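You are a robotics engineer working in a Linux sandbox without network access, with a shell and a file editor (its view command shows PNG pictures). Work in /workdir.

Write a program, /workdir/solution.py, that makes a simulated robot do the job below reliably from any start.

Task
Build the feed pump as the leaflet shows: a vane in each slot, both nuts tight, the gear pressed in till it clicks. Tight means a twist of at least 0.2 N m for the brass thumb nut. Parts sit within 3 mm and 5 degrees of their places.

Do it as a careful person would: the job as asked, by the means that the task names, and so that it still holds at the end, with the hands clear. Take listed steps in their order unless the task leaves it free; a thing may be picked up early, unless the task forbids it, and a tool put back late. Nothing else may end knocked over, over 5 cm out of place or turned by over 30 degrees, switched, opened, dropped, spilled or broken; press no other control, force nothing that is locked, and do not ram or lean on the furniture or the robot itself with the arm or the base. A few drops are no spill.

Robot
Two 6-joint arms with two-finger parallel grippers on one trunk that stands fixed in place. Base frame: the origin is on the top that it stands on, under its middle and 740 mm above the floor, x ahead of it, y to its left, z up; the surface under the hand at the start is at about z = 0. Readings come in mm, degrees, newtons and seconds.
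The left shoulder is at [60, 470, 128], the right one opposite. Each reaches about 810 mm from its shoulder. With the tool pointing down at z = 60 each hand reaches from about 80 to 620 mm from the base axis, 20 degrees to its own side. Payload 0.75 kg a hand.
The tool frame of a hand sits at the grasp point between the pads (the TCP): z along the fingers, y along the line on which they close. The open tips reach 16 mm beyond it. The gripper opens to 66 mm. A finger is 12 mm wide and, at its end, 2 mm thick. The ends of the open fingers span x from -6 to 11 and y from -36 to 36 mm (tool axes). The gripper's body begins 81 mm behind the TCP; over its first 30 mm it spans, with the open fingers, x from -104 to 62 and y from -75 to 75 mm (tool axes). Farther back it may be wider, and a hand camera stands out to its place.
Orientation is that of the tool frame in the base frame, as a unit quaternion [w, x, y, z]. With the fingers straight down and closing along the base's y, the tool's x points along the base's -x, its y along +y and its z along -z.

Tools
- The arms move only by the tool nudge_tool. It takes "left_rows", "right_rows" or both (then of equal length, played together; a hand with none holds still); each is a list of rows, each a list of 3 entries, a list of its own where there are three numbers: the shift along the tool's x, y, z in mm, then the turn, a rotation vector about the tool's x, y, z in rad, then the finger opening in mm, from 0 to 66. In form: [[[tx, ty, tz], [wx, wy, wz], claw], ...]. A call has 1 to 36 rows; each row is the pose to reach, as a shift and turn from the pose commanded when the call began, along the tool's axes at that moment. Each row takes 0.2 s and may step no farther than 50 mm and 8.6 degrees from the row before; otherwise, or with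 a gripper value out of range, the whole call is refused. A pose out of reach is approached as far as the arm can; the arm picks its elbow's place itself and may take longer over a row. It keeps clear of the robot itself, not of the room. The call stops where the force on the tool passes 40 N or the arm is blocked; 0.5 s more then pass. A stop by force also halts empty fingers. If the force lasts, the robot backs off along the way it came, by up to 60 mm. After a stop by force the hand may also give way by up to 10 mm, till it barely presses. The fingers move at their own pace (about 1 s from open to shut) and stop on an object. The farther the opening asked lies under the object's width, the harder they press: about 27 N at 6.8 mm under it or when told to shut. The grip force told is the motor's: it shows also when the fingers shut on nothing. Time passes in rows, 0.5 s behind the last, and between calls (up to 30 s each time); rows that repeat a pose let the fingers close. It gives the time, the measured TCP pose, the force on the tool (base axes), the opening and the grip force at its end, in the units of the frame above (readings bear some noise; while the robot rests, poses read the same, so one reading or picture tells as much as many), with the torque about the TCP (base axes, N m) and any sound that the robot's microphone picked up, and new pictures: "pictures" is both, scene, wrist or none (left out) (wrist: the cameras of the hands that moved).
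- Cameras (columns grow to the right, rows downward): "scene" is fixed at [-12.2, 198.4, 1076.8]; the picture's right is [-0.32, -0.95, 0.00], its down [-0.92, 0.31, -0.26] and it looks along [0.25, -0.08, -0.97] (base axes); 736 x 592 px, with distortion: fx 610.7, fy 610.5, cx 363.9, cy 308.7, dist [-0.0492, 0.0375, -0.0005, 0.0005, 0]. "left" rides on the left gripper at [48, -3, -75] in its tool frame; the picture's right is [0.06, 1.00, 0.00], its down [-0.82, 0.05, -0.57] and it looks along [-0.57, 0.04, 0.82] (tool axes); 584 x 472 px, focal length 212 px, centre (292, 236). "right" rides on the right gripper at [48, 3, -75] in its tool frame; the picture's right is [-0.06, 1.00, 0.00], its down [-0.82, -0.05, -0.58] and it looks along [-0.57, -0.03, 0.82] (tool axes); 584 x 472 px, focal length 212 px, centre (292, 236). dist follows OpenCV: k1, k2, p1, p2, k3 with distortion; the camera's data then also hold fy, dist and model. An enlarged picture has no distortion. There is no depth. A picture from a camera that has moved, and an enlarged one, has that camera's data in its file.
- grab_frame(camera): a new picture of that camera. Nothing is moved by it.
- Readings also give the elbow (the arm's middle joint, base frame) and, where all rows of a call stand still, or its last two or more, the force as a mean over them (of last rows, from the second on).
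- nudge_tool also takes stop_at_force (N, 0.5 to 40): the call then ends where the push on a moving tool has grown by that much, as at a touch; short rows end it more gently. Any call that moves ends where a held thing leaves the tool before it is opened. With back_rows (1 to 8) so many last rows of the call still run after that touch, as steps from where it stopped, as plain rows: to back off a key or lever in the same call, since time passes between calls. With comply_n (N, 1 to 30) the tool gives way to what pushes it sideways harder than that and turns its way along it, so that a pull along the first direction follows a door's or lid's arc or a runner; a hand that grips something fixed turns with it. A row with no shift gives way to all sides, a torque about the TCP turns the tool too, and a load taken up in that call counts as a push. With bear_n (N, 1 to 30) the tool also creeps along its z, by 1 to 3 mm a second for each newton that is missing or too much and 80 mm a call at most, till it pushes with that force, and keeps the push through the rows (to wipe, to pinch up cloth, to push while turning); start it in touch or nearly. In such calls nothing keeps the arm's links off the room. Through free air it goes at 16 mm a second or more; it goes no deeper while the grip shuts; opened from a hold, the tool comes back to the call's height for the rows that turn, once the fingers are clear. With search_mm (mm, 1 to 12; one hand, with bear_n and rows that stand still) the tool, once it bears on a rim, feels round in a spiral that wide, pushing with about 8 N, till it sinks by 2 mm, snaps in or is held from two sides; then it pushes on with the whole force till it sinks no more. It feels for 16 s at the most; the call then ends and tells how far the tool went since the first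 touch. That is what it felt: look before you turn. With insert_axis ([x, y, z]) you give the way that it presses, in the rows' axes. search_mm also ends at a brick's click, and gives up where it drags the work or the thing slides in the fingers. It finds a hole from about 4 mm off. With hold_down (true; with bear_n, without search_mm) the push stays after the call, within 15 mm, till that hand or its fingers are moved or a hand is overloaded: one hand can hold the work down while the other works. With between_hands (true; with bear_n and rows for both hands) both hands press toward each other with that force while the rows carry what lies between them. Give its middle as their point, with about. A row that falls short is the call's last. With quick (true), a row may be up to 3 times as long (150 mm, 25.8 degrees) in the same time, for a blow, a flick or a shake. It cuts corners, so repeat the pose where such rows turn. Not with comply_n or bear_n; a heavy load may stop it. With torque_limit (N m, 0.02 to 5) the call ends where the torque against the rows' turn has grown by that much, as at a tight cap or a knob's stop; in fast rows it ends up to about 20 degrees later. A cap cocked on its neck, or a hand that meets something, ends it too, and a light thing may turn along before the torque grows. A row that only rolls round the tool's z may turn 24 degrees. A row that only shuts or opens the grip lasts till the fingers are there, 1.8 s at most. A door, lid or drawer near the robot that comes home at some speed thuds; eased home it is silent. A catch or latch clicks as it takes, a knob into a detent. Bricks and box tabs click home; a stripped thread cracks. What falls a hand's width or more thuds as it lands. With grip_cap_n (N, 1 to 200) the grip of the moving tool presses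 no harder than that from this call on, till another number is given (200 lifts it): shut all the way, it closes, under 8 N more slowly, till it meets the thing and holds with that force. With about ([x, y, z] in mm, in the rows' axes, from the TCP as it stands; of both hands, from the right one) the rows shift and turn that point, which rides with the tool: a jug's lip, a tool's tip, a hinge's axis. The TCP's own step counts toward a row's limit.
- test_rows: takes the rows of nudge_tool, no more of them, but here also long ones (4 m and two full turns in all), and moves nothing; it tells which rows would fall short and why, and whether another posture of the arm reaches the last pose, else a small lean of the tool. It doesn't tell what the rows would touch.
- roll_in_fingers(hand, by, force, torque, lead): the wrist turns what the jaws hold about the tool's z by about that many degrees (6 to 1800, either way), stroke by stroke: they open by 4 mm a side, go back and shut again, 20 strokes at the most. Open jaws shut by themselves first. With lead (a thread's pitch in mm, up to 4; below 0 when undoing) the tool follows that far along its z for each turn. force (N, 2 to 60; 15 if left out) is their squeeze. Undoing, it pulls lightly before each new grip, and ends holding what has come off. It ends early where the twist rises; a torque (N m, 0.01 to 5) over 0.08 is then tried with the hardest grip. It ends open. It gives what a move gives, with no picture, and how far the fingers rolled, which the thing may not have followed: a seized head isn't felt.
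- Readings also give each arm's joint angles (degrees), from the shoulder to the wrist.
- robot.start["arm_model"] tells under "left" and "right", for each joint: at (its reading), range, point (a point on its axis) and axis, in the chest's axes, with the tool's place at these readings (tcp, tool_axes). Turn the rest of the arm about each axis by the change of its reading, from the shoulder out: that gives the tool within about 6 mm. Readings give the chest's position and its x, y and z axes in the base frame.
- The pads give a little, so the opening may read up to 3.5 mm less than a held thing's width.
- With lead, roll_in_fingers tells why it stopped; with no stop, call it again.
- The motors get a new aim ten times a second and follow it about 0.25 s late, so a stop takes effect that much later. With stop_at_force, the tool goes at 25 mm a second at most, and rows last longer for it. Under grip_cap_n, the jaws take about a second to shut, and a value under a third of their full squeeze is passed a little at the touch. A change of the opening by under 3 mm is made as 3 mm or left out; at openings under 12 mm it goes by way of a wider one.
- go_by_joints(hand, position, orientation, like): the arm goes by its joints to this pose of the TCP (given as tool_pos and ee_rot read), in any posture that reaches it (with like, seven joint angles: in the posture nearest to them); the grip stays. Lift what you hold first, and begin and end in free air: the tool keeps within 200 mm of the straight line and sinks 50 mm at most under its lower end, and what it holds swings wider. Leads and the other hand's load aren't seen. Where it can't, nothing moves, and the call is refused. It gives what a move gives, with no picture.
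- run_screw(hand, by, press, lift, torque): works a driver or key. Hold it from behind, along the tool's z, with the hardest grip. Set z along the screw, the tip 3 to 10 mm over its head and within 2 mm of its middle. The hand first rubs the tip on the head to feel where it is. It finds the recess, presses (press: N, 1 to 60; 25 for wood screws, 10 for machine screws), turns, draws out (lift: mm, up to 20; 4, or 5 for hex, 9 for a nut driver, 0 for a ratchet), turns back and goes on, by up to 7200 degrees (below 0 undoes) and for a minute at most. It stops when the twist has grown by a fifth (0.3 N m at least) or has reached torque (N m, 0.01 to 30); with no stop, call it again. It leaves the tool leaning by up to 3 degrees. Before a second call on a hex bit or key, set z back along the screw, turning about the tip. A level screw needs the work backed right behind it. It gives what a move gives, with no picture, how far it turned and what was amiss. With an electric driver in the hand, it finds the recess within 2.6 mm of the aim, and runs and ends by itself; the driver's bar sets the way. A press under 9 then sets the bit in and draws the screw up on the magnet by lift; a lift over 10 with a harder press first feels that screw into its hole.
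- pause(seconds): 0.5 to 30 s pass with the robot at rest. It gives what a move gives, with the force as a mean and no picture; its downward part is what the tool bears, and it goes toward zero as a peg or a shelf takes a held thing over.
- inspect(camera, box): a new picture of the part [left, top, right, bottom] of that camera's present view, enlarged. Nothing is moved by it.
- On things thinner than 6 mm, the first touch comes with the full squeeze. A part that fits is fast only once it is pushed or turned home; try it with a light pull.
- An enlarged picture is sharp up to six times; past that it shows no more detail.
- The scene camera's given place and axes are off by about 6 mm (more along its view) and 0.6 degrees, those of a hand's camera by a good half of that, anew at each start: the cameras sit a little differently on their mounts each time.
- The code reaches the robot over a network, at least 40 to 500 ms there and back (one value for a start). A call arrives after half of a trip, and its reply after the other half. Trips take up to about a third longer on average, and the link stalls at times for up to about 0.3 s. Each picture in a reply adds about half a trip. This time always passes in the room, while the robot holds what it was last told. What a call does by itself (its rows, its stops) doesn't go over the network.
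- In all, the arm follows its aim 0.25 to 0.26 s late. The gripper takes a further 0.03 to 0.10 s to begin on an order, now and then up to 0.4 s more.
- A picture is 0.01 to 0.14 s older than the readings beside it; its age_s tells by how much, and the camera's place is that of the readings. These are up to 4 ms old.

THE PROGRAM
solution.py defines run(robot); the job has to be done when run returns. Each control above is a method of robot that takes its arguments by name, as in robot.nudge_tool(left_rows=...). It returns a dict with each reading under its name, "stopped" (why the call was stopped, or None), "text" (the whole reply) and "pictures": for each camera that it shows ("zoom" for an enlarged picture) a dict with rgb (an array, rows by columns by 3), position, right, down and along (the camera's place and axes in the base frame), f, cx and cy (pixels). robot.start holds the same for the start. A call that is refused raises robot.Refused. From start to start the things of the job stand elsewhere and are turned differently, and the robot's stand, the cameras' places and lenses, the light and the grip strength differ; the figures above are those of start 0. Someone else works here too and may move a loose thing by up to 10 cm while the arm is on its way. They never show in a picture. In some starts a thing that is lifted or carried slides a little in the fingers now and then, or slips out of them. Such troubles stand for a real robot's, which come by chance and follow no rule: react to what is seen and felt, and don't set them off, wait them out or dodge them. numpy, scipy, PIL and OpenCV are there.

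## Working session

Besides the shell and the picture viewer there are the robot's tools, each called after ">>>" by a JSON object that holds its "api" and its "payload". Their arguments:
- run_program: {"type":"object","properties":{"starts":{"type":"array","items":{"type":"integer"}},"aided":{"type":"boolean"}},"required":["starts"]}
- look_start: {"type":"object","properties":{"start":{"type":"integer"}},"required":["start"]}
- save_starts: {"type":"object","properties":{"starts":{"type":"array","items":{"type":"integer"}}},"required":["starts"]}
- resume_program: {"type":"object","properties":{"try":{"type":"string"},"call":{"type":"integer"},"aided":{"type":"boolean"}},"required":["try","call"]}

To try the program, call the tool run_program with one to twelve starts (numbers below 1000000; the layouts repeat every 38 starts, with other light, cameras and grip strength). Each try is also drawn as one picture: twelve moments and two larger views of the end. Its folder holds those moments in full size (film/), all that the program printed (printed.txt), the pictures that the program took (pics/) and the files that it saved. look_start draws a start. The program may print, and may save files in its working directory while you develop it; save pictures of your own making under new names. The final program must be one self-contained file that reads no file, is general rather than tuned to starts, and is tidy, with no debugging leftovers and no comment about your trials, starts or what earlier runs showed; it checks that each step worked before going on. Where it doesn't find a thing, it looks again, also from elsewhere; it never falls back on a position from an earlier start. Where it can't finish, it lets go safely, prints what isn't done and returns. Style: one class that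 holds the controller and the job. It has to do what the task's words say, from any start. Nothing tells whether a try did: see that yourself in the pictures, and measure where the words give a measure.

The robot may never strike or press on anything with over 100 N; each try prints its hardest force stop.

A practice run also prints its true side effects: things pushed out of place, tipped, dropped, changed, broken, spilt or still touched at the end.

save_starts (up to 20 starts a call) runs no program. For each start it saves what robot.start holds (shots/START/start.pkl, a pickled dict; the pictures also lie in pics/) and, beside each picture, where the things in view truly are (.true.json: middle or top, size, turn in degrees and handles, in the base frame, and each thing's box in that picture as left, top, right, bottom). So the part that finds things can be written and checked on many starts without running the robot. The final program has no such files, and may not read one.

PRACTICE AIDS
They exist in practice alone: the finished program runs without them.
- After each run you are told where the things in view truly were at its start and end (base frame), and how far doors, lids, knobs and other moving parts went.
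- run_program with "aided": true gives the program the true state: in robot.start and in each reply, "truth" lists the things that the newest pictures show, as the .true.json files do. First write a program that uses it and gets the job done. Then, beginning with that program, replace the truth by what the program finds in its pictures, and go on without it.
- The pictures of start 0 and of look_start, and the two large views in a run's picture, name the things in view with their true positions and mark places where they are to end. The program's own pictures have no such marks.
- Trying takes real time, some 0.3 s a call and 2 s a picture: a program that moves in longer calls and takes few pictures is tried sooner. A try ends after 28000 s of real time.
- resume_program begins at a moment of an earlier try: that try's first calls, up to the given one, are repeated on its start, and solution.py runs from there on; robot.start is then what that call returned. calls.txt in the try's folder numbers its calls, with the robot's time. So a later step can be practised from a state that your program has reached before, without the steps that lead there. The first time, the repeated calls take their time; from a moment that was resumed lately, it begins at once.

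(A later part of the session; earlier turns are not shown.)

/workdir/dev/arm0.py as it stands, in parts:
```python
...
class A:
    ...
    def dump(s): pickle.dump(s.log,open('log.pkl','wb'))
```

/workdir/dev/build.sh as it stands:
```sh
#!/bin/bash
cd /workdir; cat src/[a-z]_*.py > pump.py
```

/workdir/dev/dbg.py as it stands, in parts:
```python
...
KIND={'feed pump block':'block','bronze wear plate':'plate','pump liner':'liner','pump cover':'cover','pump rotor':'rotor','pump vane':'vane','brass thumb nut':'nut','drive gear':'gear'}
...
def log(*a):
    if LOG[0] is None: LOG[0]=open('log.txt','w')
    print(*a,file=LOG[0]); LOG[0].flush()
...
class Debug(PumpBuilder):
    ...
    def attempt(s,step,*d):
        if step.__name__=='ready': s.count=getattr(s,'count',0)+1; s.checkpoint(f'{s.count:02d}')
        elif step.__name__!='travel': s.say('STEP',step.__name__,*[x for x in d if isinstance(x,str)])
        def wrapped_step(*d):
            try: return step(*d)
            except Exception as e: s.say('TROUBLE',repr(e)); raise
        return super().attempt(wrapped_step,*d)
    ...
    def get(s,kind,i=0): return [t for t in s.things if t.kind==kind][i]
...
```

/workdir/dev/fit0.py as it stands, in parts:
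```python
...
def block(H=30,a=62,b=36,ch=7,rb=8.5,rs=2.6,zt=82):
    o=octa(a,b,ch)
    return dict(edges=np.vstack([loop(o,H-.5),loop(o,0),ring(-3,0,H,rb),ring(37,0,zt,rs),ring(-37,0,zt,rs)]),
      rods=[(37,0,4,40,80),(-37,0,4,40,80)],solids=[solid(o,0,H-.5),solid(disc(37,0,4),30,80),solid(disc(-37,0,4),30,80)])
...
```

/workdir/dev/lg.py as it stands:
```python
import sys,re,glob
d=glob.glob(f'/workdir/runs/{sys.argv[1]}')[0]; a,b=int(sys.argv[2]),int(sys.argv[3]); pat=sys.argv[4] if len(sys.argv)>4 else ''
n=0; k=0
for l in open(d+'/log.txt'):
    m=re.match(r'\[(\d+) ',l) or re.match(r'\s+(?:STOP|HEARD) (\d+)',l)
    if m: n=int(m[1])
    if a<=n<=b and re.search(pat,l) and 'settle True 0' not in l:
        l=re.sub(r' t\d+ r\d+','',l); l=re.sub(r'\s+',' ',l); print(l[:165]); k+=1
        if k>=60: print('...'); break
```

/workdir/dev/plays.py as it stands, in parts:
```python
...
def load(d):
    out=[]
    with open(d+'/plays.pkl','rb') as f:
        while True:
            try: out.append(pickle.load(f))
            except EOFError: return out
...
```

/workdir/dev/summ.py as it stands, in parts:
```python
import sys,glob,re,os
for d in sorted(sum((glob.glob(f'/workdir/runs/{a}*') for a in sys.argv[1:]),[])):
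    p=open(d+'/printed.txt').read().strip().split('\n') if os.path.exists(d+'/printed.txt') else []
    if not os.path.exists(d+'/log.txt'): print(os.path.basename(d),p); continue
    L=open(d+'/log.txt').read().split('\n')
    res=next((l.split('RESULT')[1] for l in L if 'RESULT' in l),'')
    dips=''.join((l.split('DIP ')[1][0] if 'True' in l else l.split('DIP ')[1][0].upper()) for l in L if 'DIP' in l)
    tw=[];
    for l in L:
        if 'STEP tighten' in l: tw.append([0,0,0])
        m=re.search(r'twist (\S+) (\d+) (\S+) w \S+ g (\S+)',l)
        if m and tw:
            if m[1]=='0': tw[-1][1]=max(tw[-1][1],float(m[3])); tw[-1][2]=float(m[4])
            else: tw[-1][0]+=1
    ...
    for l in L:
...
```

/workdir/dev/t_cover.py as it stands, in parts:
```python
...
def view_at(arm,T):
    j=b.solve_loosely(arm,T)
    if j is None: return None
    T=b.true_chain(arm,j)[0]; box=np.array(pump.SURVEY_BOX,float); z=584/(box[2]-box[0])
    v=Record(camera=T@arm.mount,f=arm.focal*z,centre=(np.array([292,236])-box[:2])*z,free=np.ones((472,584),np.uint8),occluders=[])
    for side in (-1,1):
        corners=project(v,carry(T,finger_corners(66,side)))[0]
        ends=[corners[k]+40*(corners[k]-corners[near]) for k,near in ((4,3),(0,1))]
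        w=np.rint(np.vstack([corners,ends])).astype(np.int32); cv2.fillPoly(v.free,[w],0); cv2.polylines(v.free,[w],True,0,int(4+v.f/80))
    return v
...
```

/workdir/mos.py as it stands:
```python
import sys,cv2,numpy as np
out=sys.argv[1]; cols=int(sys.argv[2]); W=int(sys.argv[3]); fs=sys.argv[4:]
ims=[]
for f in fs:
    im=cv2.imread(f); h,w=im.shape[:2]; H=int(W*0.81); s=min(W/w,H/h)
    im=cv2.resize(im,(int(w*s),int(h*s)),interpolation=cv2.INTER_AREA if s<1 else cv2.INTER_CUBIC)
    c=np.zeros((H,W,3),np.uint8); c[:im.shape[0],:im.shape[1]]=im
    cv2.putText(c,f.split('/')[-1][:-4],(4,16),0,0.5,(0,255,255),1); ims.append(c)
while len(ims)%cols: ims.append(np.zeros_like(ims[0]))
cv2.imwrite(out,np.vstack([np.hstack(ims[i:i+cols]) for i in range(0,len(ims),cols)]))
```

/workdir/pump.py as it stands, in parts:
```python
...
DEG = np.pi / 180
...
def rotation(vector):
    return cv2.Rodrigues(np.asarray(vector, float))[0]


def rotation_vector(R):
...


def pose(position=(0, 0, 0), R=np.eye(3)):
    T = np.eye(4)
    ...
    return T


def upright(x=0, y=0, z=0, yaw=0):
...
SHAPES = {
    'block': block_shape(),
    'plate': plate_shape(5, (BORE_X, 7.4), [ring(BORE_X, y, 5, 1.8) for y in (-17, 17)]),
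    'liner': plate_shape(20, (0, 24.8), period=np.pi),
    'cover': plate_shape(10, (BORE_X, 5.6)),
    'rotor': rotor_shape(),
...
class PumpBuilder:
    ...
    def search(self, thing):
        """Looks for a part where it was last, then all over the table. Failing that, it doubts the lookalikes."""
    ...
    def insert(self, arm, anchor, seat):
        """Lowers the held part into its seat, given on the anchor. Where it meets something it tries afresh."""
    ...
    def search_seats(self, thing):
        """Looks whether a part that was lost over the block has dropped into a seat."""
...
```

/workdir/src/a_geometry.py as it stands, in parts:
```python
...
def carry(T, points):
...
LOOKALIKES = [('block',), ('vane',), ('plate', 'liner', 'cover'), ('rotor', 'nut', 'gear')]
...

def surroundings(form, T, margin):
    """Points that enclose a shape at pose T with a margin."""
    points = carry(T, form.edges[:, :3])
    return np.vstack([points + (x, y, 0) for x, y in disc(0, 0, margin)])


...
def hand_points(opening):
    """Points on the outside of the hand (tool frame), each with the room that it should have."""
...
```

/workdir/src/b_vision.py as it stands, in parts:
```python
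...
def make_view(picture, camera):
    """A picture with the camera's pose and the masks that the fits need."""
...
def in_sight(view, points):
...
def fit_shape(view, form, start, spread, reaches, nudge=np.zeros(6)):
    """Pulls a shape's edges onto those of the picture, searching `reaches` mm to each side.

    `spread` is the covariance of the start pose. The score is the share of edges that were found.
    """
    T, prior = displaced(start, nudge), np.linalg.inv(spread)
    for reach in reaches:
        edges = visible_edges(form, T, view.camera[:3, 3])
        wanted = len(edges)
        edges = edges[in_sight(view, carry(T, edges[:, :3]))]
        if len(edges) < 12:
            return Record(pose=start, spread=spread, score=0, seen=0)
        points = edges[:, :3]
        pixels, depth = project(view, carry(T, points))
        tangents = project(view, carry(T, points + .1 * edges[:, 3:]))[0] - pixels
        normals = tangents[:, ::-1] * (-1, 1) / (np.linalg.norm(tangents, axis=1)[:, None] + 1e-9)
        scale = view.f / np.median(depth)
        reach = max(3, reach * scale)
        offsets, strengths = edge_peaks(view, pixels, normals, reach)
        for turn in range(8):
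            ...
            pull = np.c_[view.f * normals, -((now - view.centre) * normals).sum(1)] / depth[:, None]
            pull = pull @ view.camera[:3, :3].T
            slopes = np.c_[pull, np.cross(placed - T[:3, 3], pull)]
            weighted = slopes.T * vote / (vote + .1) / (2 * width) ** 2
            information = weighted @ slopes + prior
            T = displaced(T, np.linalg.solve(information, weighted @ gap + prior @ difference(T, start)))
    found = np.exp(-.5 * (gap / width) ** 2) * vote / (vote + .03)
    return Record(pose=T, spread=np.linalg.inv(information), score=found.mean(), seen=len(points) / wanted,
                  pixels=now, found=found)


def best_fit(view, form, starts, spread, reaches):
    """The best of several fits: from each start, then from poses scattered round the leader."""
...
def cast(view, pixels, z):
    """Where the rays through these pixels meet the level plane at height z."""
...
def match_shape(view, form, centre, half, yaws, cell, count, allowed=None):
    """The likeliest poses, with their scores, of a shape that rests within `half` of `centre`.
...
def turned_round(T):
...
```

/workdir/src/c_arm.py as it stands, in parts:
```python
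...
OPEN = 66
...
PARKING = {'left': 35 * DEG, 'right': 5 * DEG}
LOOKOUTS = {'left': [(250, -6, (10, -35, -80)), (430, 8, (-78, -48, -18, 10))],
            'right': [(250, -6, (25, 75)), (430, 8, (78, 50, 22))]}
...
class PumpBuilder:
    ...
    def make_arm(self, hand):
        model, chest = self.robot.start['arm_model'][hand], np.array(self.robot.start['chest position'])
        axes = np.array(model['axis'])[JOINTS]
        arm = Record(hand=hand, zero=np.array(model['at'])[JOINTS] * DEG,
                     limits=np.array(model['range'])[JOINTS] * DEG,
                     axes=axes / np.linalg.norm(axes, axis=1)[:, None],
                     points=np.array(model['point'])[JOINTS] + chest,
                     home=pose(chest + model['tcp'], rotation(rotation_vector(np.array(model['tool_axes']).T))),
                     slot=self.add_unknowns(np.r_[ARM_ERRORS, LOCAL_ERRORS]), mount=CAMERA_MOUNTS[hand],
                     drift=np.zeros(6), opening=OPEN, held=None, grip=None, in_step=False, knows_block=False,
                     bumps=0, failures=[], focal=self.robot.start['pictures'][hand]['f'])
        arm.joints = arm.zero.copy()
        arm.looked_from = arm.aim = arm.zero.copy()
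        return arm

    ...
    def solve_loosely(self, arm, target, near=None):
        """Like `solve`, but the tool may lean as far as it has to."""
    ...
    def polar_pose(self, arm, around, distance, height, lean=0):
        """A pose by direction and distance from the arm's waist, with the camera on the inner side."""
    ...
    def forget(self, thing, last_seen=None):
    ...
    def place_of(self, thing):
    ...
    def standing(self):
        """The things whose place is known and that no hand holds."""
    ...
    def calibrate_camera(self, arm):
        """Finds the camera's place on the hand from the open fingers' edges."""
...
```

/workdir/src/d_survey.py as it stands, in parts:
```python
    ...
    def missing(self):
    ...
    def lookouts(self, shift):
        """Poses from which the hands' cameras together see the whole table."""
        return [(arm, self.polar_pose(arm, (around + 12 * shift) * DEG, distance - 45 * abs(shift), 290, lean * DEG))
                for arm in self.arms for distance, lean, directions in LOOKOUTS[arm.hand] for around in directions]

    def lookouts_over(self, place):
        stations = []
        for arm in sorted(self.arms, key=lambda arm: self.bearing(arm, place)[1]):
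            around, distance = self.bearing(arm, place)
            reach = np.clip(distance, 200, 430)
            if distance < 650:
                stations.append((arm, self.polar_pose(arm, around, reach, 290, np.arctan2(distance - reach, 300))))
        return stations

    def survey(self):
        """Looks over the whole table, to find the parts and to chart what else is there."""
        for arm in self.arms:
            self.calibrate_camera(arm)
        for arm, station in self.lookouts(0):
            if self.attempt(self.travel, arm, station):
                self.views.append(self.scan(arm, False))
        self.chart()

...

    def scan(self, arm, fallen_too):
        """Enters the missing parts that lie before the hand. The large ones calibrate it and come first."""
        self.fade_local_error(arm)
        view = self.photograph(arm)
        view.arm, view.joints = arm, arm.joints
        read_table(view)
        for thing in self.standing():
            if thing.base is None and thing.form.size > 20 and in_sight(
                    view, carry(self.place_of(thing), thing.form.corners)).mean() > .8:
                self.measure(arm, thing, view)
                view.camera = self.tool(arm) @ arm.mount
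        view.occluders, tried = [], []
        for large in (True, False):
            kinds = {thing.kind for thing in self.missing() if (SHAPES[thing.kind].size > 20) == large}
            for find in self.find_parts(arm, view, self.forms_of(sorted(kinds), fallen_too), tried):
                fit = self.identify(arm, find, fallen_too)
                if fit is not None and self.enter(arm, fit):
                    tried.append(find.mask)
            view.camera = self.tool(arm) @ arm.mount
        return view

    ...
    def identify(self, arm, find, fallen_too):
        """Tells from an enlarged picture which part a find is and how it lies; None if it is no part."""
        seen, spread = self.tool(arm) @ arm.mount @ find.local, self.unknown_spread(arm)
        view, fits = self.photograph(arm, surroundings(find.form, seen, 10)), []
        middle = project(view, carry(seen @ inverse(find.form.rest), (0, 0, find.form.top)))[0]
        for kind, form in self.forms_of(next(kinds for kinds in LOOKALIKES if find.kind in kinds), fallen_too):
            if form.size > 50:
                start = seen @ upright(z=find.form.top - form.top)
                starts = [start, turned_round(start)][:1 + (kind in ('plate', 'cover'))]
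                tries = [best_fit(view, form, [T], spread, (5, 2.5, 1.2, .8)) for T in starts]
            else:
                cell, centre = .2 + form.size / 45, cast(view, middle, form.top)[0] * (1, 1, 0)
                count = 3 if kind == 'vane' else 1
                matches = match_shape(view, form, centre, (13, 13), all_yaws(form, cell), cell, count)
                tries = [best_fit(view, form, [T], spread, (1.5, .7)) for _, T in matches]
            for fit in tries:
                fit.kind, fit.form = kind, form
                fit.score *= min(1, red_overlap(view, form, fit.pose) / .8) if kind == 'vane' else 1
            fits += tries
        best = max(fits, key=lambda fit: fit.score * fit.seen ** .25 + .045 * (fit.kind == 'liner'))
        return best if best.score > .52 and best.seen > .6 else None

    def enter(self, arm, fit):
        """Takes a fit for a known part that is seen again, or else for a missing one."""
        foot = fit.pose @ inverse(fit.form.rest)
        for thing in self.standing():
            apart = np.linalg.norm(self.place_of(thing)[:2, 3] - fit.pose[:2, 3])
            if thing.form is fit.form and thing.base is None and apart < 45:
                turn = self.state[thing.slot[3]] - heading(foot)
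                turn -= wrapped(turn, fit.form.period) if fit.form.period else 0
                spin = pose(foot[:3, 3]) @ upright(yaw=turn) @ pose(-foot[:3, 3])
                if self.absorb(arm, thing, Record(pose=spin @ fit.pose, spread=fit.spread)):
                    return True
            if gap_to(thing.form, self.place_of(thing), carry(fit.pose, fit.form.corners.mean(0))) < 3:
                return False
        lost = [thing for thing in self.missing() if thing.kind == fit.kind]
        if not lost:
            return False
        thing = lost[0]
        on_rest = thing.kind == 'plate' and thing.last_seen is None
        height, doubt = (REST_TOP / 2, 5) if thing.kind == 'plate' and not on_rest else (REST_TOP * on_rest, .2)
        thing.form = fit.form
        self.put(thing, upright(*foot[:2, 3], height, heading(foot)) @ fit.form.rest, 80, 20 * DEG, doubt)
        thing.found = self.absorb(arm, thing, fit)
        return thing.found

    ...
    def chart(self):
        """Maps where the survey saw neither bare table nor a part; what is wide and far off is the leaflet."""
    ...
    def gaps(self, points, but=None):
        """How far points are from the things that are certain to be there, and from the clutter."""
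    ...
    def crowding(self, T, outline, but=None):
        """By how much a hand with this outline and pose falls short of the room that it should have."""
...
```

View /tmp/m.png

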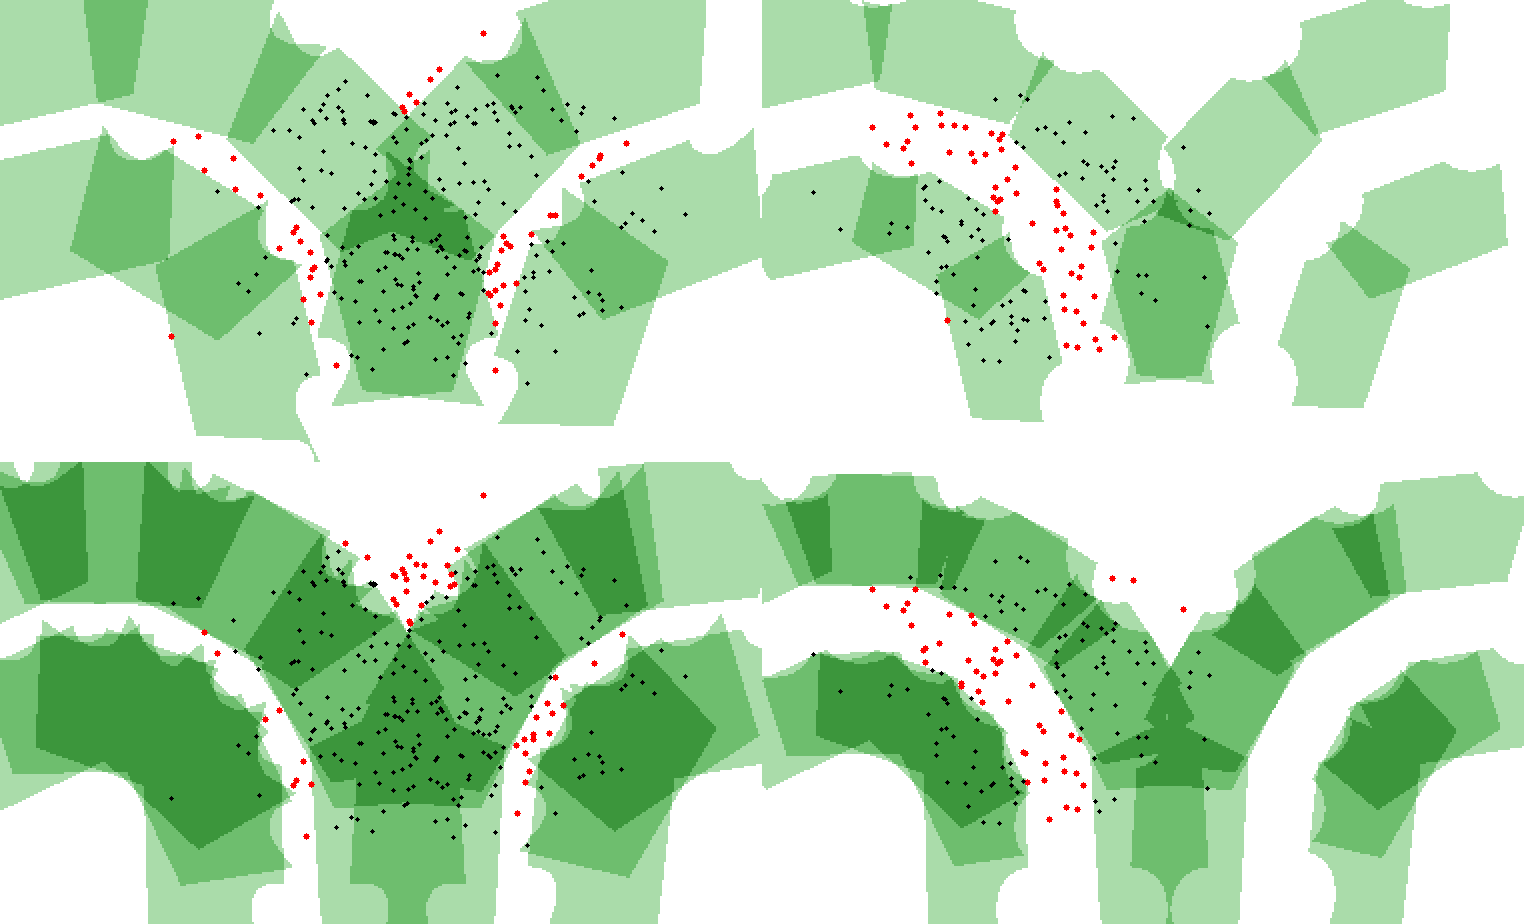

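```bash
cd /workdir; cat > /tmp/e3.py <<'E'
import sys; sys.path.insert(0,'dev'); from edit import sub
sub('src/c_arm.py',[
(('''LOOKOUTS = {''','''SURVEY_BOX'''),
'''LOOKOUTS = {'left': [(250, -6, (10, -35, -80)), (340, 1, (-78, -52, -26, 0)), (430, 8, (10, -18, -48, -78)),
                     (430, 18, (-50,))],
            'right': [(250, -6, (25, 75)), (340, 1, (78, 49, 20)), (430, 8, (22, 50, 78)), (430, 18, (40,))]}
'''),
])
sub('src/d_survey.py',[
(('''        return [(arm, self.polar_pose(arm, (around + 12''','''    def lookouts_over'''),
'''        return [(arm, self.polar_pose(arm, (around + 10 * shift) * DEG, distance, 290, (lean + 5 * shift) * DEG))
                for arm in self.arms for distance, lean, directions in LOOKOUTS[arm.hand] for around in directions]

'''),
])
E
python /tmp/e3.py; bash dev/build.sh; python dev/t_cover.py
```

```text
small uncovered 1
large uncovered 1
small uncovered 0
large uncovered 0
```

View /tmp/m.png

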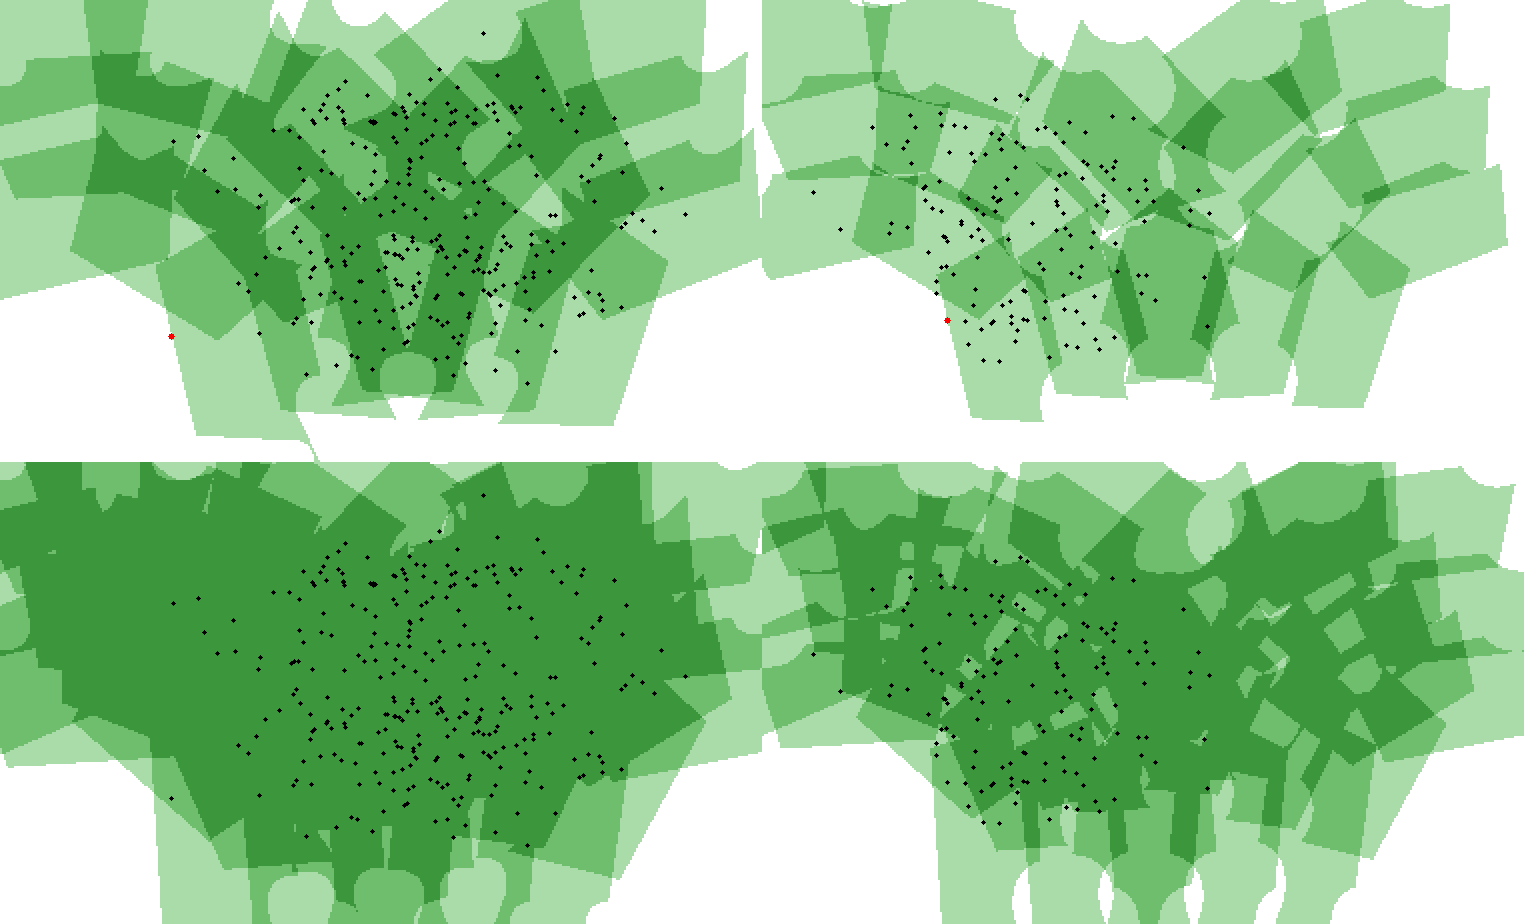

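```bash
cd /workdir; python - <<'E'
import sys; sys.path.insert(0,'dev'); from edit import sub
sub('src/b_vision.py',[('''                  pixels=now, found=found)''','''                  pixels=now, found=found, core=found[np.hypot(*points[:, :2].T) < 26.5])'''),
('''return Record(pose=start, spread=spread, score=0, seen=0)''','''return Record(pose=start, spread=spread, score=0, seen=0, core=np.zeros(0))''')])
E
bash dev/build.sh; cat > dev/t_ident.py <<'E'
import glob,re,json,pickle,sys,os
sys.path.insert(0,'/workdir/dev')
from dbg import *
from multiprocessing import Pool
cv2.setNumThreads(1)
def one(d):
    out=[]; L=open(d+'/log.txt').read().split('\n'); lay=int(re.search(r'start(\d+)',d)[1])%38
    tr={KIND[t['name']]:t for f in glob.glob(f'/workdir/shots/{lay}/pics/*.true.json') for t in json.load(open(f))['things'] if KIND.get(t['name']) in('plate','liner','cover')}
    pics=sorted(glob.glob(d+'/pics/*_zoom.png'))[:70]; small=np.array([cv2.resize(cv2.imread(p),(40,32),interpolation=cv2.INTER_AREA) for p in pics],float)
    for l in L:
        if 'PLAN' in l: break
        m=re.search(r'ident (plate|liner|cover) -> (plate|liner|cover) #(\d+) .*seen (\S+) \[(.*)\]',l)
        if not m: continue
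        p=np.array(m[5].split(),float); k,t=min(tr.items(),key=lambda kt:np.linalg.norm(p[:2]-kt[1]['centre'][:2]))
        if np.linalg.norm(p[:2]-t['centre'][:2])>40: continue
        o=cv2.resize(cv2.imread(glob.glob(f'{d}/f{int(m[3]):03d}_*')[0]),(40,32),interpolation=cv2.INTER_AREA)
        e=np.abs(small-o).mean((1,2,3)); i=e.argmin()
        if e[i]>6: continue
        j=json.load(open(pics[i][:-3]+'json')); cam=pose(j['position'],np.array([j['right'],j['down'],j['along']]).T); cam[:3,:3]=rotation(rotation_vector(cam[:3,:3]))
        view=make_view(dict(j,rgb=cv2.imread(pics[i])[...,::-1]),cam); form=SHAPES[k]; z=12*(k=='plate')
        c=cast(view,np.array([292,236]),z+form.top)[0]; c[2]=z; spread=np.diag(np.r_[8,8,8,3*DEG,3*DEG,8*DEG]**2)
        ms=match_shape(view,form,c,(30,30),t['yaw']*DEG+np.arange(-4,5)*3*DEG,1.5,2)
        seen=pump.best_fit(view,form,[T for _,T in ms],spread,(5,2.5,1.2)).pose; fits=[]
        for kind in ('plate','liner','cover'):
            f=SHAPES[kind]; start=seen@upright(z=form.top-f.top)
            for r,T in enumerate([start,turned_round(start)][:1+(kind!='liner')]):
                x=pump.best_fit(view,f,[T],spread,(5,2.5,1.2,.8)); fits.append((kind,r,x.score,x.seen,x.core.mean() if len(x.core) else 0))
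        out.append((os.path.basename(d),m[3],k,fits)); FITS.clear()
    return out
if __name__=='__main__':
    ds=[d for d in sorted(glob.glob('/workdir/runs/03[2-9]*')+glob.glob('/workdir/runs/02[6-9]*')) if os.path.exists(d+'/log.txt')]
    R=sum(Pool(2).map(one,ds),[]); pickle.dump(R,open('/tmp/ident.pkl','wb')); print(len(R))
E
time python dev/t_ident.py; python - <<'E'
import pickle,numpy as np
np.set_printoptions(suppress=True,precision=2)
R=pickle.load(open('/tmp/ident.pkl','rb'))
for w,bonus in ((0,.045),(.3,0),(.6,0),(1,0)):
    M={}
    for d,n,k,fits in R:
        m=[(s*seen**.25+w*c+bonus*(kind=='liner'))/(1+w) for kind,r,s,seen,c in fits]; i=[f[:2] for f in fits].index((k,0))
        M.setdefault(k,[]).append((m[i]-max(m[:i]+m[i+1:]),d,n))
    print(w,{k:(np.sort([x[0] for x in v])[:5],np.median([x[0] for x in v]).round(2)) for k,v in M.items()})
print([min(v) for v in M.values()])
E
```

```text
118
0 {'cover': (array([-0.01,  0.06,  0.06,  0.07,  0.07]), np.float64(0.09)), 'liner': (array([0.01, 0.02, 0.06, 0.06, 0.07]), np.float64(0.2)), 'plate': (array([-0.06,  0.  ,  0.02,  0.03,  0.04]), np.float64(0.1))}
0.3 {'cover': (array([0.12, 0.14, 0.15, 0.15, 0.16]), np.float64(0.21)), 'liner': (array([0.09, 0.1 , 0.11, 0.14, 0.14]), np.float64(0.26)), 'plate': (array([-0.05,  0.  ,  0.08,  0.08,  0.11]), np.float64(0.18))}
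0.6 {'cover': (array([0.17, 0.18, 0.2 , 0.21, 0.22]), np.float64(0.29)), 'liner': (array([0.16, 0.17, 0.18, 0.22, 0.22]), np.float64(0.33)), 'plate': (array([-0.04,  0.  ,  0.11,  0.12,  0.16]), np.float64(0.24))}
1 {'cover': (array([0.22, 0.22, 0.25, 0.25, 0.27]), np.float64(0.36)), 'liner': (array([0.22, 0.23, 0.24, 0.29, 0.29]), np.float64(0.41)), 'plate': (array([-0.04,  0.  ,  0.14,  0.15,  0.19]), np.float64(0.29))}
[(np.float64(0.21599710078820322), '039_start126', '5'), (np.float64(0.21709349978103354), '032_start87', '14'), (np.float64(-0.03657207878083665), '029_start59', '4')]
real	0m34.924s
user	1m0.602s
sys	0m1.471s
```

```bash
cd /workdir; python - <<'E'
import pickle,numpy as np
R=pickle.load(open('/tmp/ident.pkl','rb')); out=[]
for d,n,k,fits in R:
    m=[(s*seen**.25+c)/2 for kind,r,s,seen,c in fits]; i=[f[:2] for f in fits].index((k,0))
    out.append((round(m[i]-max(m[:i]+m[i+1:]),2),d,n,k,[(f[0][0],*np.round(f[2:],2).tolist()) for f in fits]))
for o in sorted(out)[:5]: print(o)
print(np.sort([f[4] for d,n,k,fits in R for f in fits if f[:2]==(k,0)])[:10].round(2))
E
```

```text
(np.float64(-0.04), '029_start59', '4', 'plate', [('p', 0.34, 1.0, 0.12), ('p', 0.32, 1.0, 0.03), ('l', 0.35, 1.0, 0.02), ('c', 0.39, 1.0, 0.14), ('c', 0.38, 1.0, 0.03)])
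(np.float64(0.0), '039_start119', '2', 'plate', [('p', 0.52, 1.0, 0.0), ('p', 0.52, 1.0, 0.0), ('l', 0.36, 1.0, 0.02), ('c', 0.44, 1.0, 0.0), ('c', 0.44, 1.0, 0.0)])
(np.float64(0.14), '032_start87', '4', 'plate', [('p', 0.55, 1.0, 0.34), ('p', 0.48, 1.0, 0.04), ('l', 0.43, 1.0, 0.0), ('c', 0.51, 1.0, 0.06), ('c', 0.51, 1.0, 0.09)])
(np.float64(0.15), '036_start110', '28', 'plate', [('p', 0.66, 1.0, 0.42), ('p', 0.56, 1.0, 0.02), ('l', 0.52, 1.0, 0.0), ('c', 0.64, 1.0, 0.15), ('c', 0.62, 1.0, 0.03)])
(np.float64(0.19), '029_start48', '20', 'plate', [('p', 0.71, 1.0, 0.48), ('p', 0.6, 1.0, 0.04), ('l', 0.43, 1.0, 0.0), ('c', 0.6, 1.0, 0.19), ('c', 0.58, 1.0, 0.06)])
[0.   0.12 0.34 0.4  0.41 0.42 0.47 0.47 0.47 0.48]
```

```bash
cd /workdir; python mos.py /tmp/m.png 3 500 runs/029_start59/f004_id.jpg runs/039_start119/f002_id.jpg runs/032_start87/f004_id.jpg; grep -h -A1 "#2 \[" runs/039_start119/log.txt | cut -c1-200
```

```text
[8 t8 r8]   ident cover -> plate #2 ['plate 0.76', 'plate 0.76', 'liner 0.52', 'cover 0.61', 'cover 0.61'] seen 0.64 [419. 394.  11.]
[8 t8 r8]   enter plate True new [ 0.    0.   -0.78  1.24 -2.11 -0.03]
```

View /tmp/m.png

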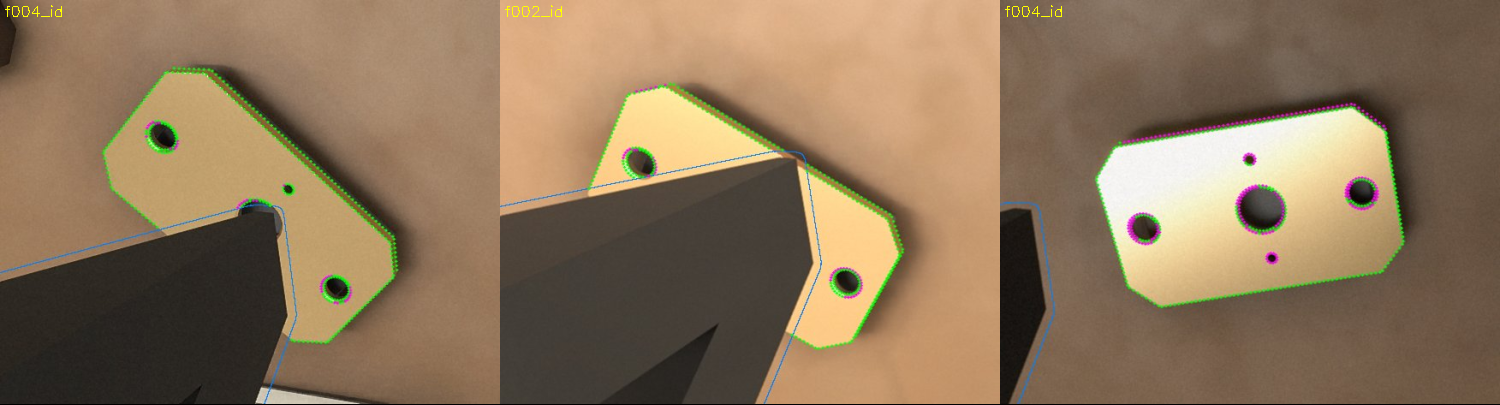

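```bash
cd /workdir; cat > /tmp/e4.py <<'E'
import sys; sys.path.insert(0,'dev'); from edit import sub
sub('src/a_geometry.py',[
('''def surroundings(form, T, margin):
    """Points that enclose a shape at pose T with a margin."""
    points = carry(T, form.edges[:, :3])
''','''def central(points):
    """Which points of a shape lie inside the outline that the plates share."""
    return np.hypot(points[:, 0], points[:, 1]) < 26.5


def surroundings(form, T, margin, chosen=slice(None)):
    """Points that enclose a shape, or the chosen part of it, at pose T with a margin."""
    points = carry(T, form.edges[chosen, :3])
'''),
])
sub('src/b_vision.py',[
('''pixels=now, found=found, core=found[np.hypot(*points[:, :2].T) < 26.5])''','''core=found @ central(points) / max(1, central(points).sum()), pixels=now, found=found)'''),
('''seen=0, core=np.zeros(0))''','''seen=0, core=0)'''),
('''The score is the share of edges that were found.
''','''The score is the share of edges that were found, `core` the
    same for the central ones.
'''),
])
sub('src/d_survey.py',[
(('''    def survey(self):''','''    def scan(self'''),
'''    def reach_lookout(self, arm, station):
        """Takes the hand to a lookout; false if it can't get there."""
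        return (self.solve_loosely(arm, station) is not None and self.crowding(station, hand_points(OPEN)) < 5
                and self.attempt(self.travel, arm, station))

    def survey(self):
        """Looks over the whole table, to find the parts and to chart what else is there."""
        for shift in (0, 1, -1):
            for arm, station in self.lookouts(shift):
                if (self.missing() or not shift) and self.reach_lookout(arm, station):
                    arm.knows_camera = arm.knows_camera or self.calibrate_camera(arm)
                    self.views.append(self.scan(arm, False))
        self.chart()

    def search(self, thing):
        """Looks for a part where it was last, then all over the table. Failing that, it doubts the lookalikes."""
        near = np.zeros(3) if thing.last_seen is None else thing.last_seen
        if self.block.found and np.linalg.norm((near - self.place_of(self.block)[:3, 3])[:2]) < 70:
            self.search_seats(thing)
        for shift in (0, 1, -1):
            stations = sorted(self.lookouts(shift), key=lambda station: np.linalg.norm(station[1][:3, 3] - near))
            for arm, station in self.lookouts_over(near) * (thing.last_seen is not None) + stations:
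                if not thing.found and self.reach_lookout(arm, station):
                    self.scan(arm, True)
            if thing.found:
                return
            for other in self.standing():
                if other.base is None and any({other.kind, thing.kind} <= set(kinds) for kinds in LOOKALIKES):
                    self.forget(other)
        raise LookupError(f'the {thing.kind} is nowhere to be seen')

'''),
(('''        best = max(fits, key=lambda fit: fit.score * fit.seen ** .25 + .045''','''    def enter('''),
'''        best = max(fits, key=lambda fit: fit.score * fit.seen ** .25 + fit.core * (fit.form.size > 50))
        whole = in_sight(view, surroundings(best.form, best.pose, 4, central(best.form.edges))).all()
        return best if best.score > .52 and best.seen > .7 and whole else None

'''),
('''        if not lost:
            return False
''','''        toppled = fit.form is not SHAPES[fit.kind] and fit.kind != 'vane'
        if not lost or toppled and self.gaps(foot[None, :3, 3])[1] < 3:
            return False
'''),
])
sub('src/c_arm.py',[
('''in_step=False, knows_block=False,
                     bumps=0, failures=[], focal''','''in_step=False, bumps=0, failures=[],
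                     knows_camera=False, knows_block=False, focal'''),
])
E
python /tmp/e4.py; bash dev/build.sh; python dev/names.py pump dbg | grep -v -E "top|unused local"; grep -n "calibrate_camera" -B2 -A2 src/d_survey.py | head -20
```

```text
29-            for arm, station in self.lookouts(shift):
30-                if (self.missing() or not shift) and self.reach_lookout(arm, station):
31:                    arm.knows_camera = arm.knows_camera or self.calibrate_camera(arm)
32-                    self.views.append(self.scan(arm, False))
33-        self.chart()
```

>>> {"api": "run_program", "payload": {"starts": [115,116,119]}}

```text
start 115: the program ran to its end; ended at 1680 s after 901 calls; force stops 0; side effects: none; picture: runs/040_start115/film.png
truly, at the start (base frame, mm): feed pump block middle [300.0, 100.0, 41.0], turned -90.0 degrees; bronze wear plate middle [393.0, 257.0, 15.0], turned -91.0 degrees; pump liner middle [248.0, 299.0, 10.0], turned -87.0 degrees; pump rotor middle [437.0, 132.0, 20.0], turned 56.0 degrees; pump vane middle [434.0, -129.0, 10.0], turned -114.0 degrees; pump vane middle [163.0, -78.0, 10.0], turned -10.0 degrees; pump vane middle [215.0, 9.0, 10.0], turned 50.0 degrees; pump cover middle [139.0, 159.0, 5.0], turned 141.0 degrees; brass thumb nut middle [408.0, 3.0, 8.0], turned -41.0 degrees; brass thumb nut middle [233.0, -48.0, 8.0], turned -77.0 degrees; drive gear middle [381.0, 64.0, 21.0], turned -170.0 degrees; shaft rack middle [370.0, -100.0, 13.0], turned -90.0 degrees; vane rack middle [290.0, -100.0, 6.0], turned -90.0 degrees; plate rest middle [393.0, 257.0, 6.0], turned -91.0 degrees; leaflet middle [597.0, 129.0, 133.0], turned -86.0 degrees
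truly, at the end (base frame, mm): feed pump block middle [303.0, 100.0, 41.0], turned -93.0 degrees; bronze wear plate middle [304.0, 100.0, 35.0], turned -93.0 degrees; pump liner middle [303.0, 100.0, 47.0], turned -93.0 degrees; pump vane middle [320.0, 102.0, 47.0], turned -3.0 degrees; pump vane middle [303.0, 87.0, 47.0], turned 87.0 degrees; pump cover middle [303.0, 100.0, 62.0], turned -94.0 degrees; brass thumb nut middle [301.0, 63.0, 74.0], turned -77.0 degrees; brass thumb nut middle [305.0, 137.0, 74.0], turned -83.0 degrees; drive gear middle [303.0, 103.0, 64.0], turned -173.0 degrees; scrap tray middle [275.0, -515.0, 13.0], turned -90.0 degrees; sooty nozzle middle [275.0, -700.0, 121.0], turned -90.0 degrees; leaflet middle [569.0, -700.0, 133.0], turned -90.0 degrees
Setback: the fingers did not get hold of the vane
Setback: the fingers lost the nut
The pump is built.

start 116: the program ran to its end; ended at 1376 s after 758 calls; force stops 0; side effects: none; picture: runs/040_start116/film.png
truly, at the start (base frame, mm): feed pump block middle [254.0, 116.0, 41.0], turned -92.0 degrees; bronze wear plate middle [351.0, 233.0, 15.0], turned -86.0 degrees; pump liner middle [282.0, -58.0, 10.0], turned -81.0 degrees; pump rotor middle [192.0, -15.0, 20.0], turned -53.0 degrees; pump vane middle [75.0, -221.0, 10.0], turned -29.0 degrees; pump vane middle [138.0, -181.0, 10.0], turned -154.0 degrees; pump vane middle [127.0, -90.0, 10.0], turned -173.0 degrees; pump vane middle [279.0, -221.0, 3.0], turned 77.0 degrees; pump cover middle [125.0, 189.0, 5.0], turned -83.0 degrees; brass thumb nut middle [196.0, -98.0, 8.0], turned 173.0 degrees; brass thumb nut middle [384.0, -167.0, 8.0], turned -16.0 degrees; drive gear middle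 [256.0, -369.0, 21.0], turned 164.0 degrees; shaft rack middle [320.0, -200.0, 13.0], turned -90.0 degrees; plate rest middle [351.0, 233.0, 6.0], turned -86.0 degrees; vane rack middle [254.0, -204.0, 6.0], turned -93.0 degrees; leaflet middle [544.0, 77.0, 133.0], turned -98.0 degrees
truly, at the end (base frame, mm): feed pump block middle [254.0, 116.0, 41.0], turned -93.0 degrees; bronze wear plate middle [254.0, 115.0, 35.0], turned -93.0 degrees; pump liner middle [254.0, 116.0, 47.0], turned -93.0 degrees; pump cover middle [254.0, 115.0, 62.0], turned -93.0 degrees; brass thumb nut middle [256.0, 153.0, 74.0], turned 94.0 degrees; brass thumb nut middle [252.0, 79.0, 74.0], turned 49.0 degrees; drive gear middle [254.0, 118.0, 64.0], turned 10.0 degrees; scrap tray middle [225.0, -615.0, 13.0], turned -90.0 degrees; shaft rack middle [320.0, -200.0, 13.0], turned -90.0 degrees; vane rack middle [253.0, -204.0, 6.0], turned -94.0 degrees
Setback: the liner is not where it was
The pump is built.

start 119: the program ran to its end; ended at 1229 s after 722 calls; force stops 0; side effects: none; picture: runs/040_start119/film.png
truly, at the start (base frame, mm): feed pump block middle [300.0, 171.0, 41.0], turned -92.0 degrees; bronze wear plate middle [411.0, 383.0, 15.0], turned -110.0 degrees; pump liner middle [121.0, 266.0, 10.0], turned 131.0 degrees; pump rotor middle [407.0, 179.0, 20.0], turned -34.0 degrees; pump vane middle [339.0, -192.0, 10.0], turned -140.0 degrees; pump vane middle [299.0, -105.0, 3.0], turned 80.0 degrees; pump vane middle [446.0, 127.0, 10.0], turned 58.0 degrees; pump vane middle [231.0, 99.0, 10.0], turned -102.0 degrees; pump cover middle [84.0, 155.0, 5.0], turned -164.0 degrees; brass thumb nut middle [79.0, 37.0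, 8.0], turned 142.0 degrees; brass thumb nut middle [197.0, 45.0, 8.0], turned -130.0 degrees; drive gear middle [187.0, 147.0, 21.0], turned 77.0 degrees; scrap tray middle [275.0, -465.0, 13.0], turned -90.0 degrees; leaflet middle [569.0, -650.0, 133.0], turned -90.0 degrees; plate rest middle [411.0, 383.0, 6.0], turned -110.0 degrees
truly, at the end (base frame, mm): feed pump block middle [300.0, 171.0, 41.0], turned -93.0 degrees; bronze wear plate middle [300.0, 170.0, 35.0], turned -93.0 degrees; pump liner middle [301.0, 171.0, 47.0], turned 87.0 degrees; pump rotor middle [300.0, 173.0, 37.0], turned -2.0 degrees; pump vane middle [301.0, 189.0, 47.0], turned 87.0 degrees; pump vane middle [300.0, 159.0, 47.0], turned -92.0 degrees; pump cover middle [300.0, 171.0, 62.0], turned -93.0 degrees; brass thumb nut middle [302.0, 208.0, 74.0], turned 14.0 degrees; brass thumb nut middle [298.0, 134.0, 74.0], turned -143.0 degrees; drive gear middle [300.0, 173.0, 64.0], turned 75.0 degrees; sooty nozzle middle [275.0, -650.0, 121.0], turned -90.0 degrees; scrap tray middle [275.0, -465.0, 13.0], turned -90.0 degrees; leaflet middle [569.0, -650.0, 133.0], turned -90.0 degrees; plate rest middle [411.0, 383.0, 6.0], turned -110.0 degrees; new nozzle middle [275.0, -800.0, 27.0], turned -90.0 degrees
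Setback: the fingers did not get hold of the vane
The pump is built.
```

```bash
cd /workdir; python dev/summ.py 040
```

```text
040_start115 layout 1 err 10.3 12.3 | plrvvvvcnng [[42, 0.25, 21.8], [3, 0.26, 21.8], [39, 0.27, 21.8]] relays 3 nosight 4 [901 t1680 r1936] END The pump is built.
      [297 t528 r379] TROUBLE RuntimeError('the fingers did not get hold of the vane')
      [608 t1125 r1302] TROUBLE RuntimeError('the fingers lost the nut')
040_start116 layout 2 err 1.9 2.9 | plrvvvvcnng [[34, 0.34, 31.1], [30, 0.31, 31.2]] relays 4 nosight 6 [758 t1376 r1422] END The pump is built.
      [119 t189 r128] TROUBLE RuntimeError('the liner is not where it was')
040_start119 layout 5 err 10.8 13.7 | plrvvvvcnng [[29, 0.36, 32.8], [30, 0.32, 33.2]] relays 4 nosight 4 [722 t1229 r1370] END The pump is built.
      [304 t483 r366] TROUBLE RuntimeError('the fingers did not get hold of the vane')
```

```bash
cd /workdir; cat > dev/tw.py <<'E'
import sys,re,glob
for d in sorted(sum((glob.glob(f'/workdir/runs/{a}*') for a in sys.argv[1:]),[])):
    out=[]
    for l in open(d+'/log.txt'):
        if 'STEP tighten' in l: out.append('\n  '+l.split()[0][1:]+':')
        m=re.search(r'twist (\S+) (\d+) (\S+) w (\S+) g (\S+)',l)
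        if m: out.append(('%d'%round(100*float(m[3]))) if m[1]!='0' else ('|w%s/g%s'%(m[4],m[5]) if m[2]=='0' else '')+' w%d'%round(100*float(m[3])))
        if 'STOP' in l and 'held' in l: out.append('STOP')
    print(d[-12:],re.sub(' +',' ',' '.join(out)))
E
python dev/tw.py 040; grep PLAN runs/040_start115/log.txt | cut -c1-150; python dev/lg.py 040_start115 598 609 | cut -c1-150
```

```text
040_start115 
 427: 4 0 0 4 1 5 4 7 3 3 2 2 3 4 2 6 0 3 9 3 3 2 4 3 2 3 1 6 8 19 |w25.0/g22.3 w1 w17 w8 w16 w16 w16 w18 w17 w12 w13 17 |w25.0/g22.3 w2 w18 w14 w9 w13 w23 w20 w19 w16 w7 9 12 |w24.7/g22.4 w3 w16 w16 w11 w14 w15 w20 w20 w15 w13 10 |w24.7/g22.2 w0 w22 w25 w12 w16 w25 w5 w15 w21 w9 12 |w24.7/g22.3 w3 w16 w23 w13 w18 w16 w20 w13 w20 w21 15 |w24.7/g21.5 w-3 w18 w23 w20 w13 w14 w23 w19 w14 w23 6 14 |w24.7/g21.9 w2 w14 w21 w3 w13 w15 w13 w3 w18 w24 11 |w24.7/g22.3 w0 w17 w17 w18 w17 w16 w16 w19 w20 w23 13 |w24.4/g21.9 w-5 w16 w17 w22 w13 w14 w21 w13 w14 w11 3 12 
 611: 12 |w24.7/g22.6 w-1 w20 w20 w18 w8 w9 w23 w24 w19 w19 11 |w24.7/g21.8 w1 w18 w23 w19 w12 w13 w18 w26 w23 w24 10 |w24.7/g21.9 w-2 w18 w24 w21 w15 w11 w14 w21 w26 w22 
 694: 4 6 2 4 6 2 3 2 5 7 -1 5 7 3 1 1 5 6 -2 5 1 7 2 4 2 0 4 7 11 |w24.7/g22.5 w-3 w9 w15 w14 w20 w22 w15 w17 w17 w17 16 |w25.0/g22.7 w-1 w18 w18 w9 w16 w19 w19 w17 w16 w9 10 |w24.7/g21.9 w2 w22 w18 w15 w11 w18 w19 w23 w17 w19 12 |w24.7/g21.7 w4 w25 w19 w17 w13 w14 w14 w21 w19 w17 9 8 14 |w24.7/g22.2 w3 w23 w20 w17 w14 w7 w15 w20 w19 w18 5 12 |w24.7/g22.5 w0 w23 w27 w18 w17 w15 w16 w19 w24 w21 8 15 |w24.7/g21.5 w-6 w18 w23 w23 w26 w15 w21 w21 w15 w16
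040_start116 
 503: -4 3 4 4 -1 1 8 3 0 4 3 6 5 7 6 5 3 6 2 0 0 2 6 7 5 4 2 -1 2 4 8 7 16 |w24.5/g30.1 w-2 w16 w22 w24 w29 w28 w24 w11 w23 w28 21 |w24.5/g30.6 w3 w22 w14 w14 w17 w34 
 617: 2 4 5 1 4 5 2 4 -1 0 0 2 5 2 4 0 2 2 2 9 5 4 5 7 2 2 -1 1 10 |w24.8/g31.2 w7 w16 w17 w24 w26 w27 w20 w18 w9 w19 18 |w24.5/g31.2 w2 w16 w18 w19 w25 w31 w24 w15 w20 w28
040_start119 
 462: 2 11 |w24.5/g32.9 w3 w4 w3 w3 w2 w2 w5 w1 w5 w6 5 2 2 4 2 0 1 5 5 4 5 5 -1 5 5 6 6 3 6 3 8 3 3 0 2 13 |w24.5/g33.3 w-1 w14 w11 w22 w24 w25 w27 w29 w27 w20 12 |w24.5/g33.1 w-4 w20 w30 w28 w18 w17 w16 w26 w36 
 588: 6 3 5 1 3 2 4 0 2 9 6 1 6 5 2 2 5 6 -1 3 3 7 4 4 5 1 2 2 16 |w24.8/g33.4 w1 w18 w16 w14 w11 w21 w18 w24 w24 w21 17 |w24.5/g32.7 w-1 w24 w29 w29 w32
[67 t112 r76] PLAN plate left cost 0.2 pick 0.2 lean 0 open 66 from [381. 256.  12.] direct 0.1s
[107 t192 r120] PLAN liner left cost 0.1 pick 0.1 lean 0 open 66 from [237. 297.  -0.] direct 0.1s
[142 t249 r156] PLAN rotor left cost 0.9 pick 0.1 lean 0 open 57 from [423. 128.  -0.] direct 0.3s
[172 t295 r196] PLAN vane left cost 1.1 pick 0.2 lean 0 open 21 from [200.   6.   0.] direct 0.7s
[203 t346 r245] PLAN vane left cost 3.5 pick 2.6 lean 0 open 21 from [148. -82.  -0.] direct 0.5s
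[231 t392 r282] PLAN vane right cost 5.0 pick 2.8 lean -10 open 28 from [ 419. -134.   -0.] ('spot', array([174.,  16.,   0.]), np.float64(1.0)) 3.8s
[261 t466 r325] PLAN vane left cost 1.3 pick 0.4 lean 0 open 21 from [176.  19.   0.] direct 0.3s
[289 t510 r368] PLAN vane left cost 12.0 pick 7.5 lean 35 open 28 from [39. 56.  0.] ('spot', array([186.,  28.,   0.]), np.float64(1.0)) 2.3s
[303 t538 r391] PLAN vane left cost 12.8 pick 7.5 lean -35 open 28 from [41. 55. -0.] ('spot', array([186.,  28.,   0.]), np.float64(1.0)) 2.5s
[335 t604 r443] PLAN vane left cost 1.1 pick 0.1 lean 0 open 21 from [188.  25.   0.] direct 0.2s
[364 t650 r491] PLAN cover left cost 1.2 pick 1.2 lean 0 open 66 from [131. 161.   0.] direct 0.2s
[398 t709 r554] PLAN nut left cost 0.0 pick 0.0 lean 0 open 42 from [226. -46.   0.] direct 2.1s
[667 t1228 r1413] PLAN nut left cost 1.7 pick 0.8 lean 10 open 42 from [401.   6.   0.] direct 1.1s
[855 t1602 r1873] PLAN gear left cost 0.0 pick 0.0 lean 0 open 51 from [374.  68.   0.] direct 1.0s
[598] twist 0 4 0.13 w 24.2 g 22.0 
[599] twist 0 4 0.14 w 24.2 g 22.1 
[600] twist 0 4 0.21 w 23.9 g 22.6 
[601] twist 0 4 0.13 w 23.7 g 21.4 
[602] twist 0 4 0.14 w 23.4 g 22.5 
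[603] twist 0 4 0.11 w 22.9 g 21.8 
[605] settle True 1 [ 0.8 -0.36 0.41] -> [-0.03 -0.1 0.16 -0.01 0.55 0.1 ] 
[606] twist 22.5 20 0.03 w 24.4 g 8.5 
[607] twist 22.5 20 0.12 w 23.4 g 4.3 
[608] TROUBLE RuntimeError('the fingers lost the nut') 
[608] CHECKPOINT 14 
```

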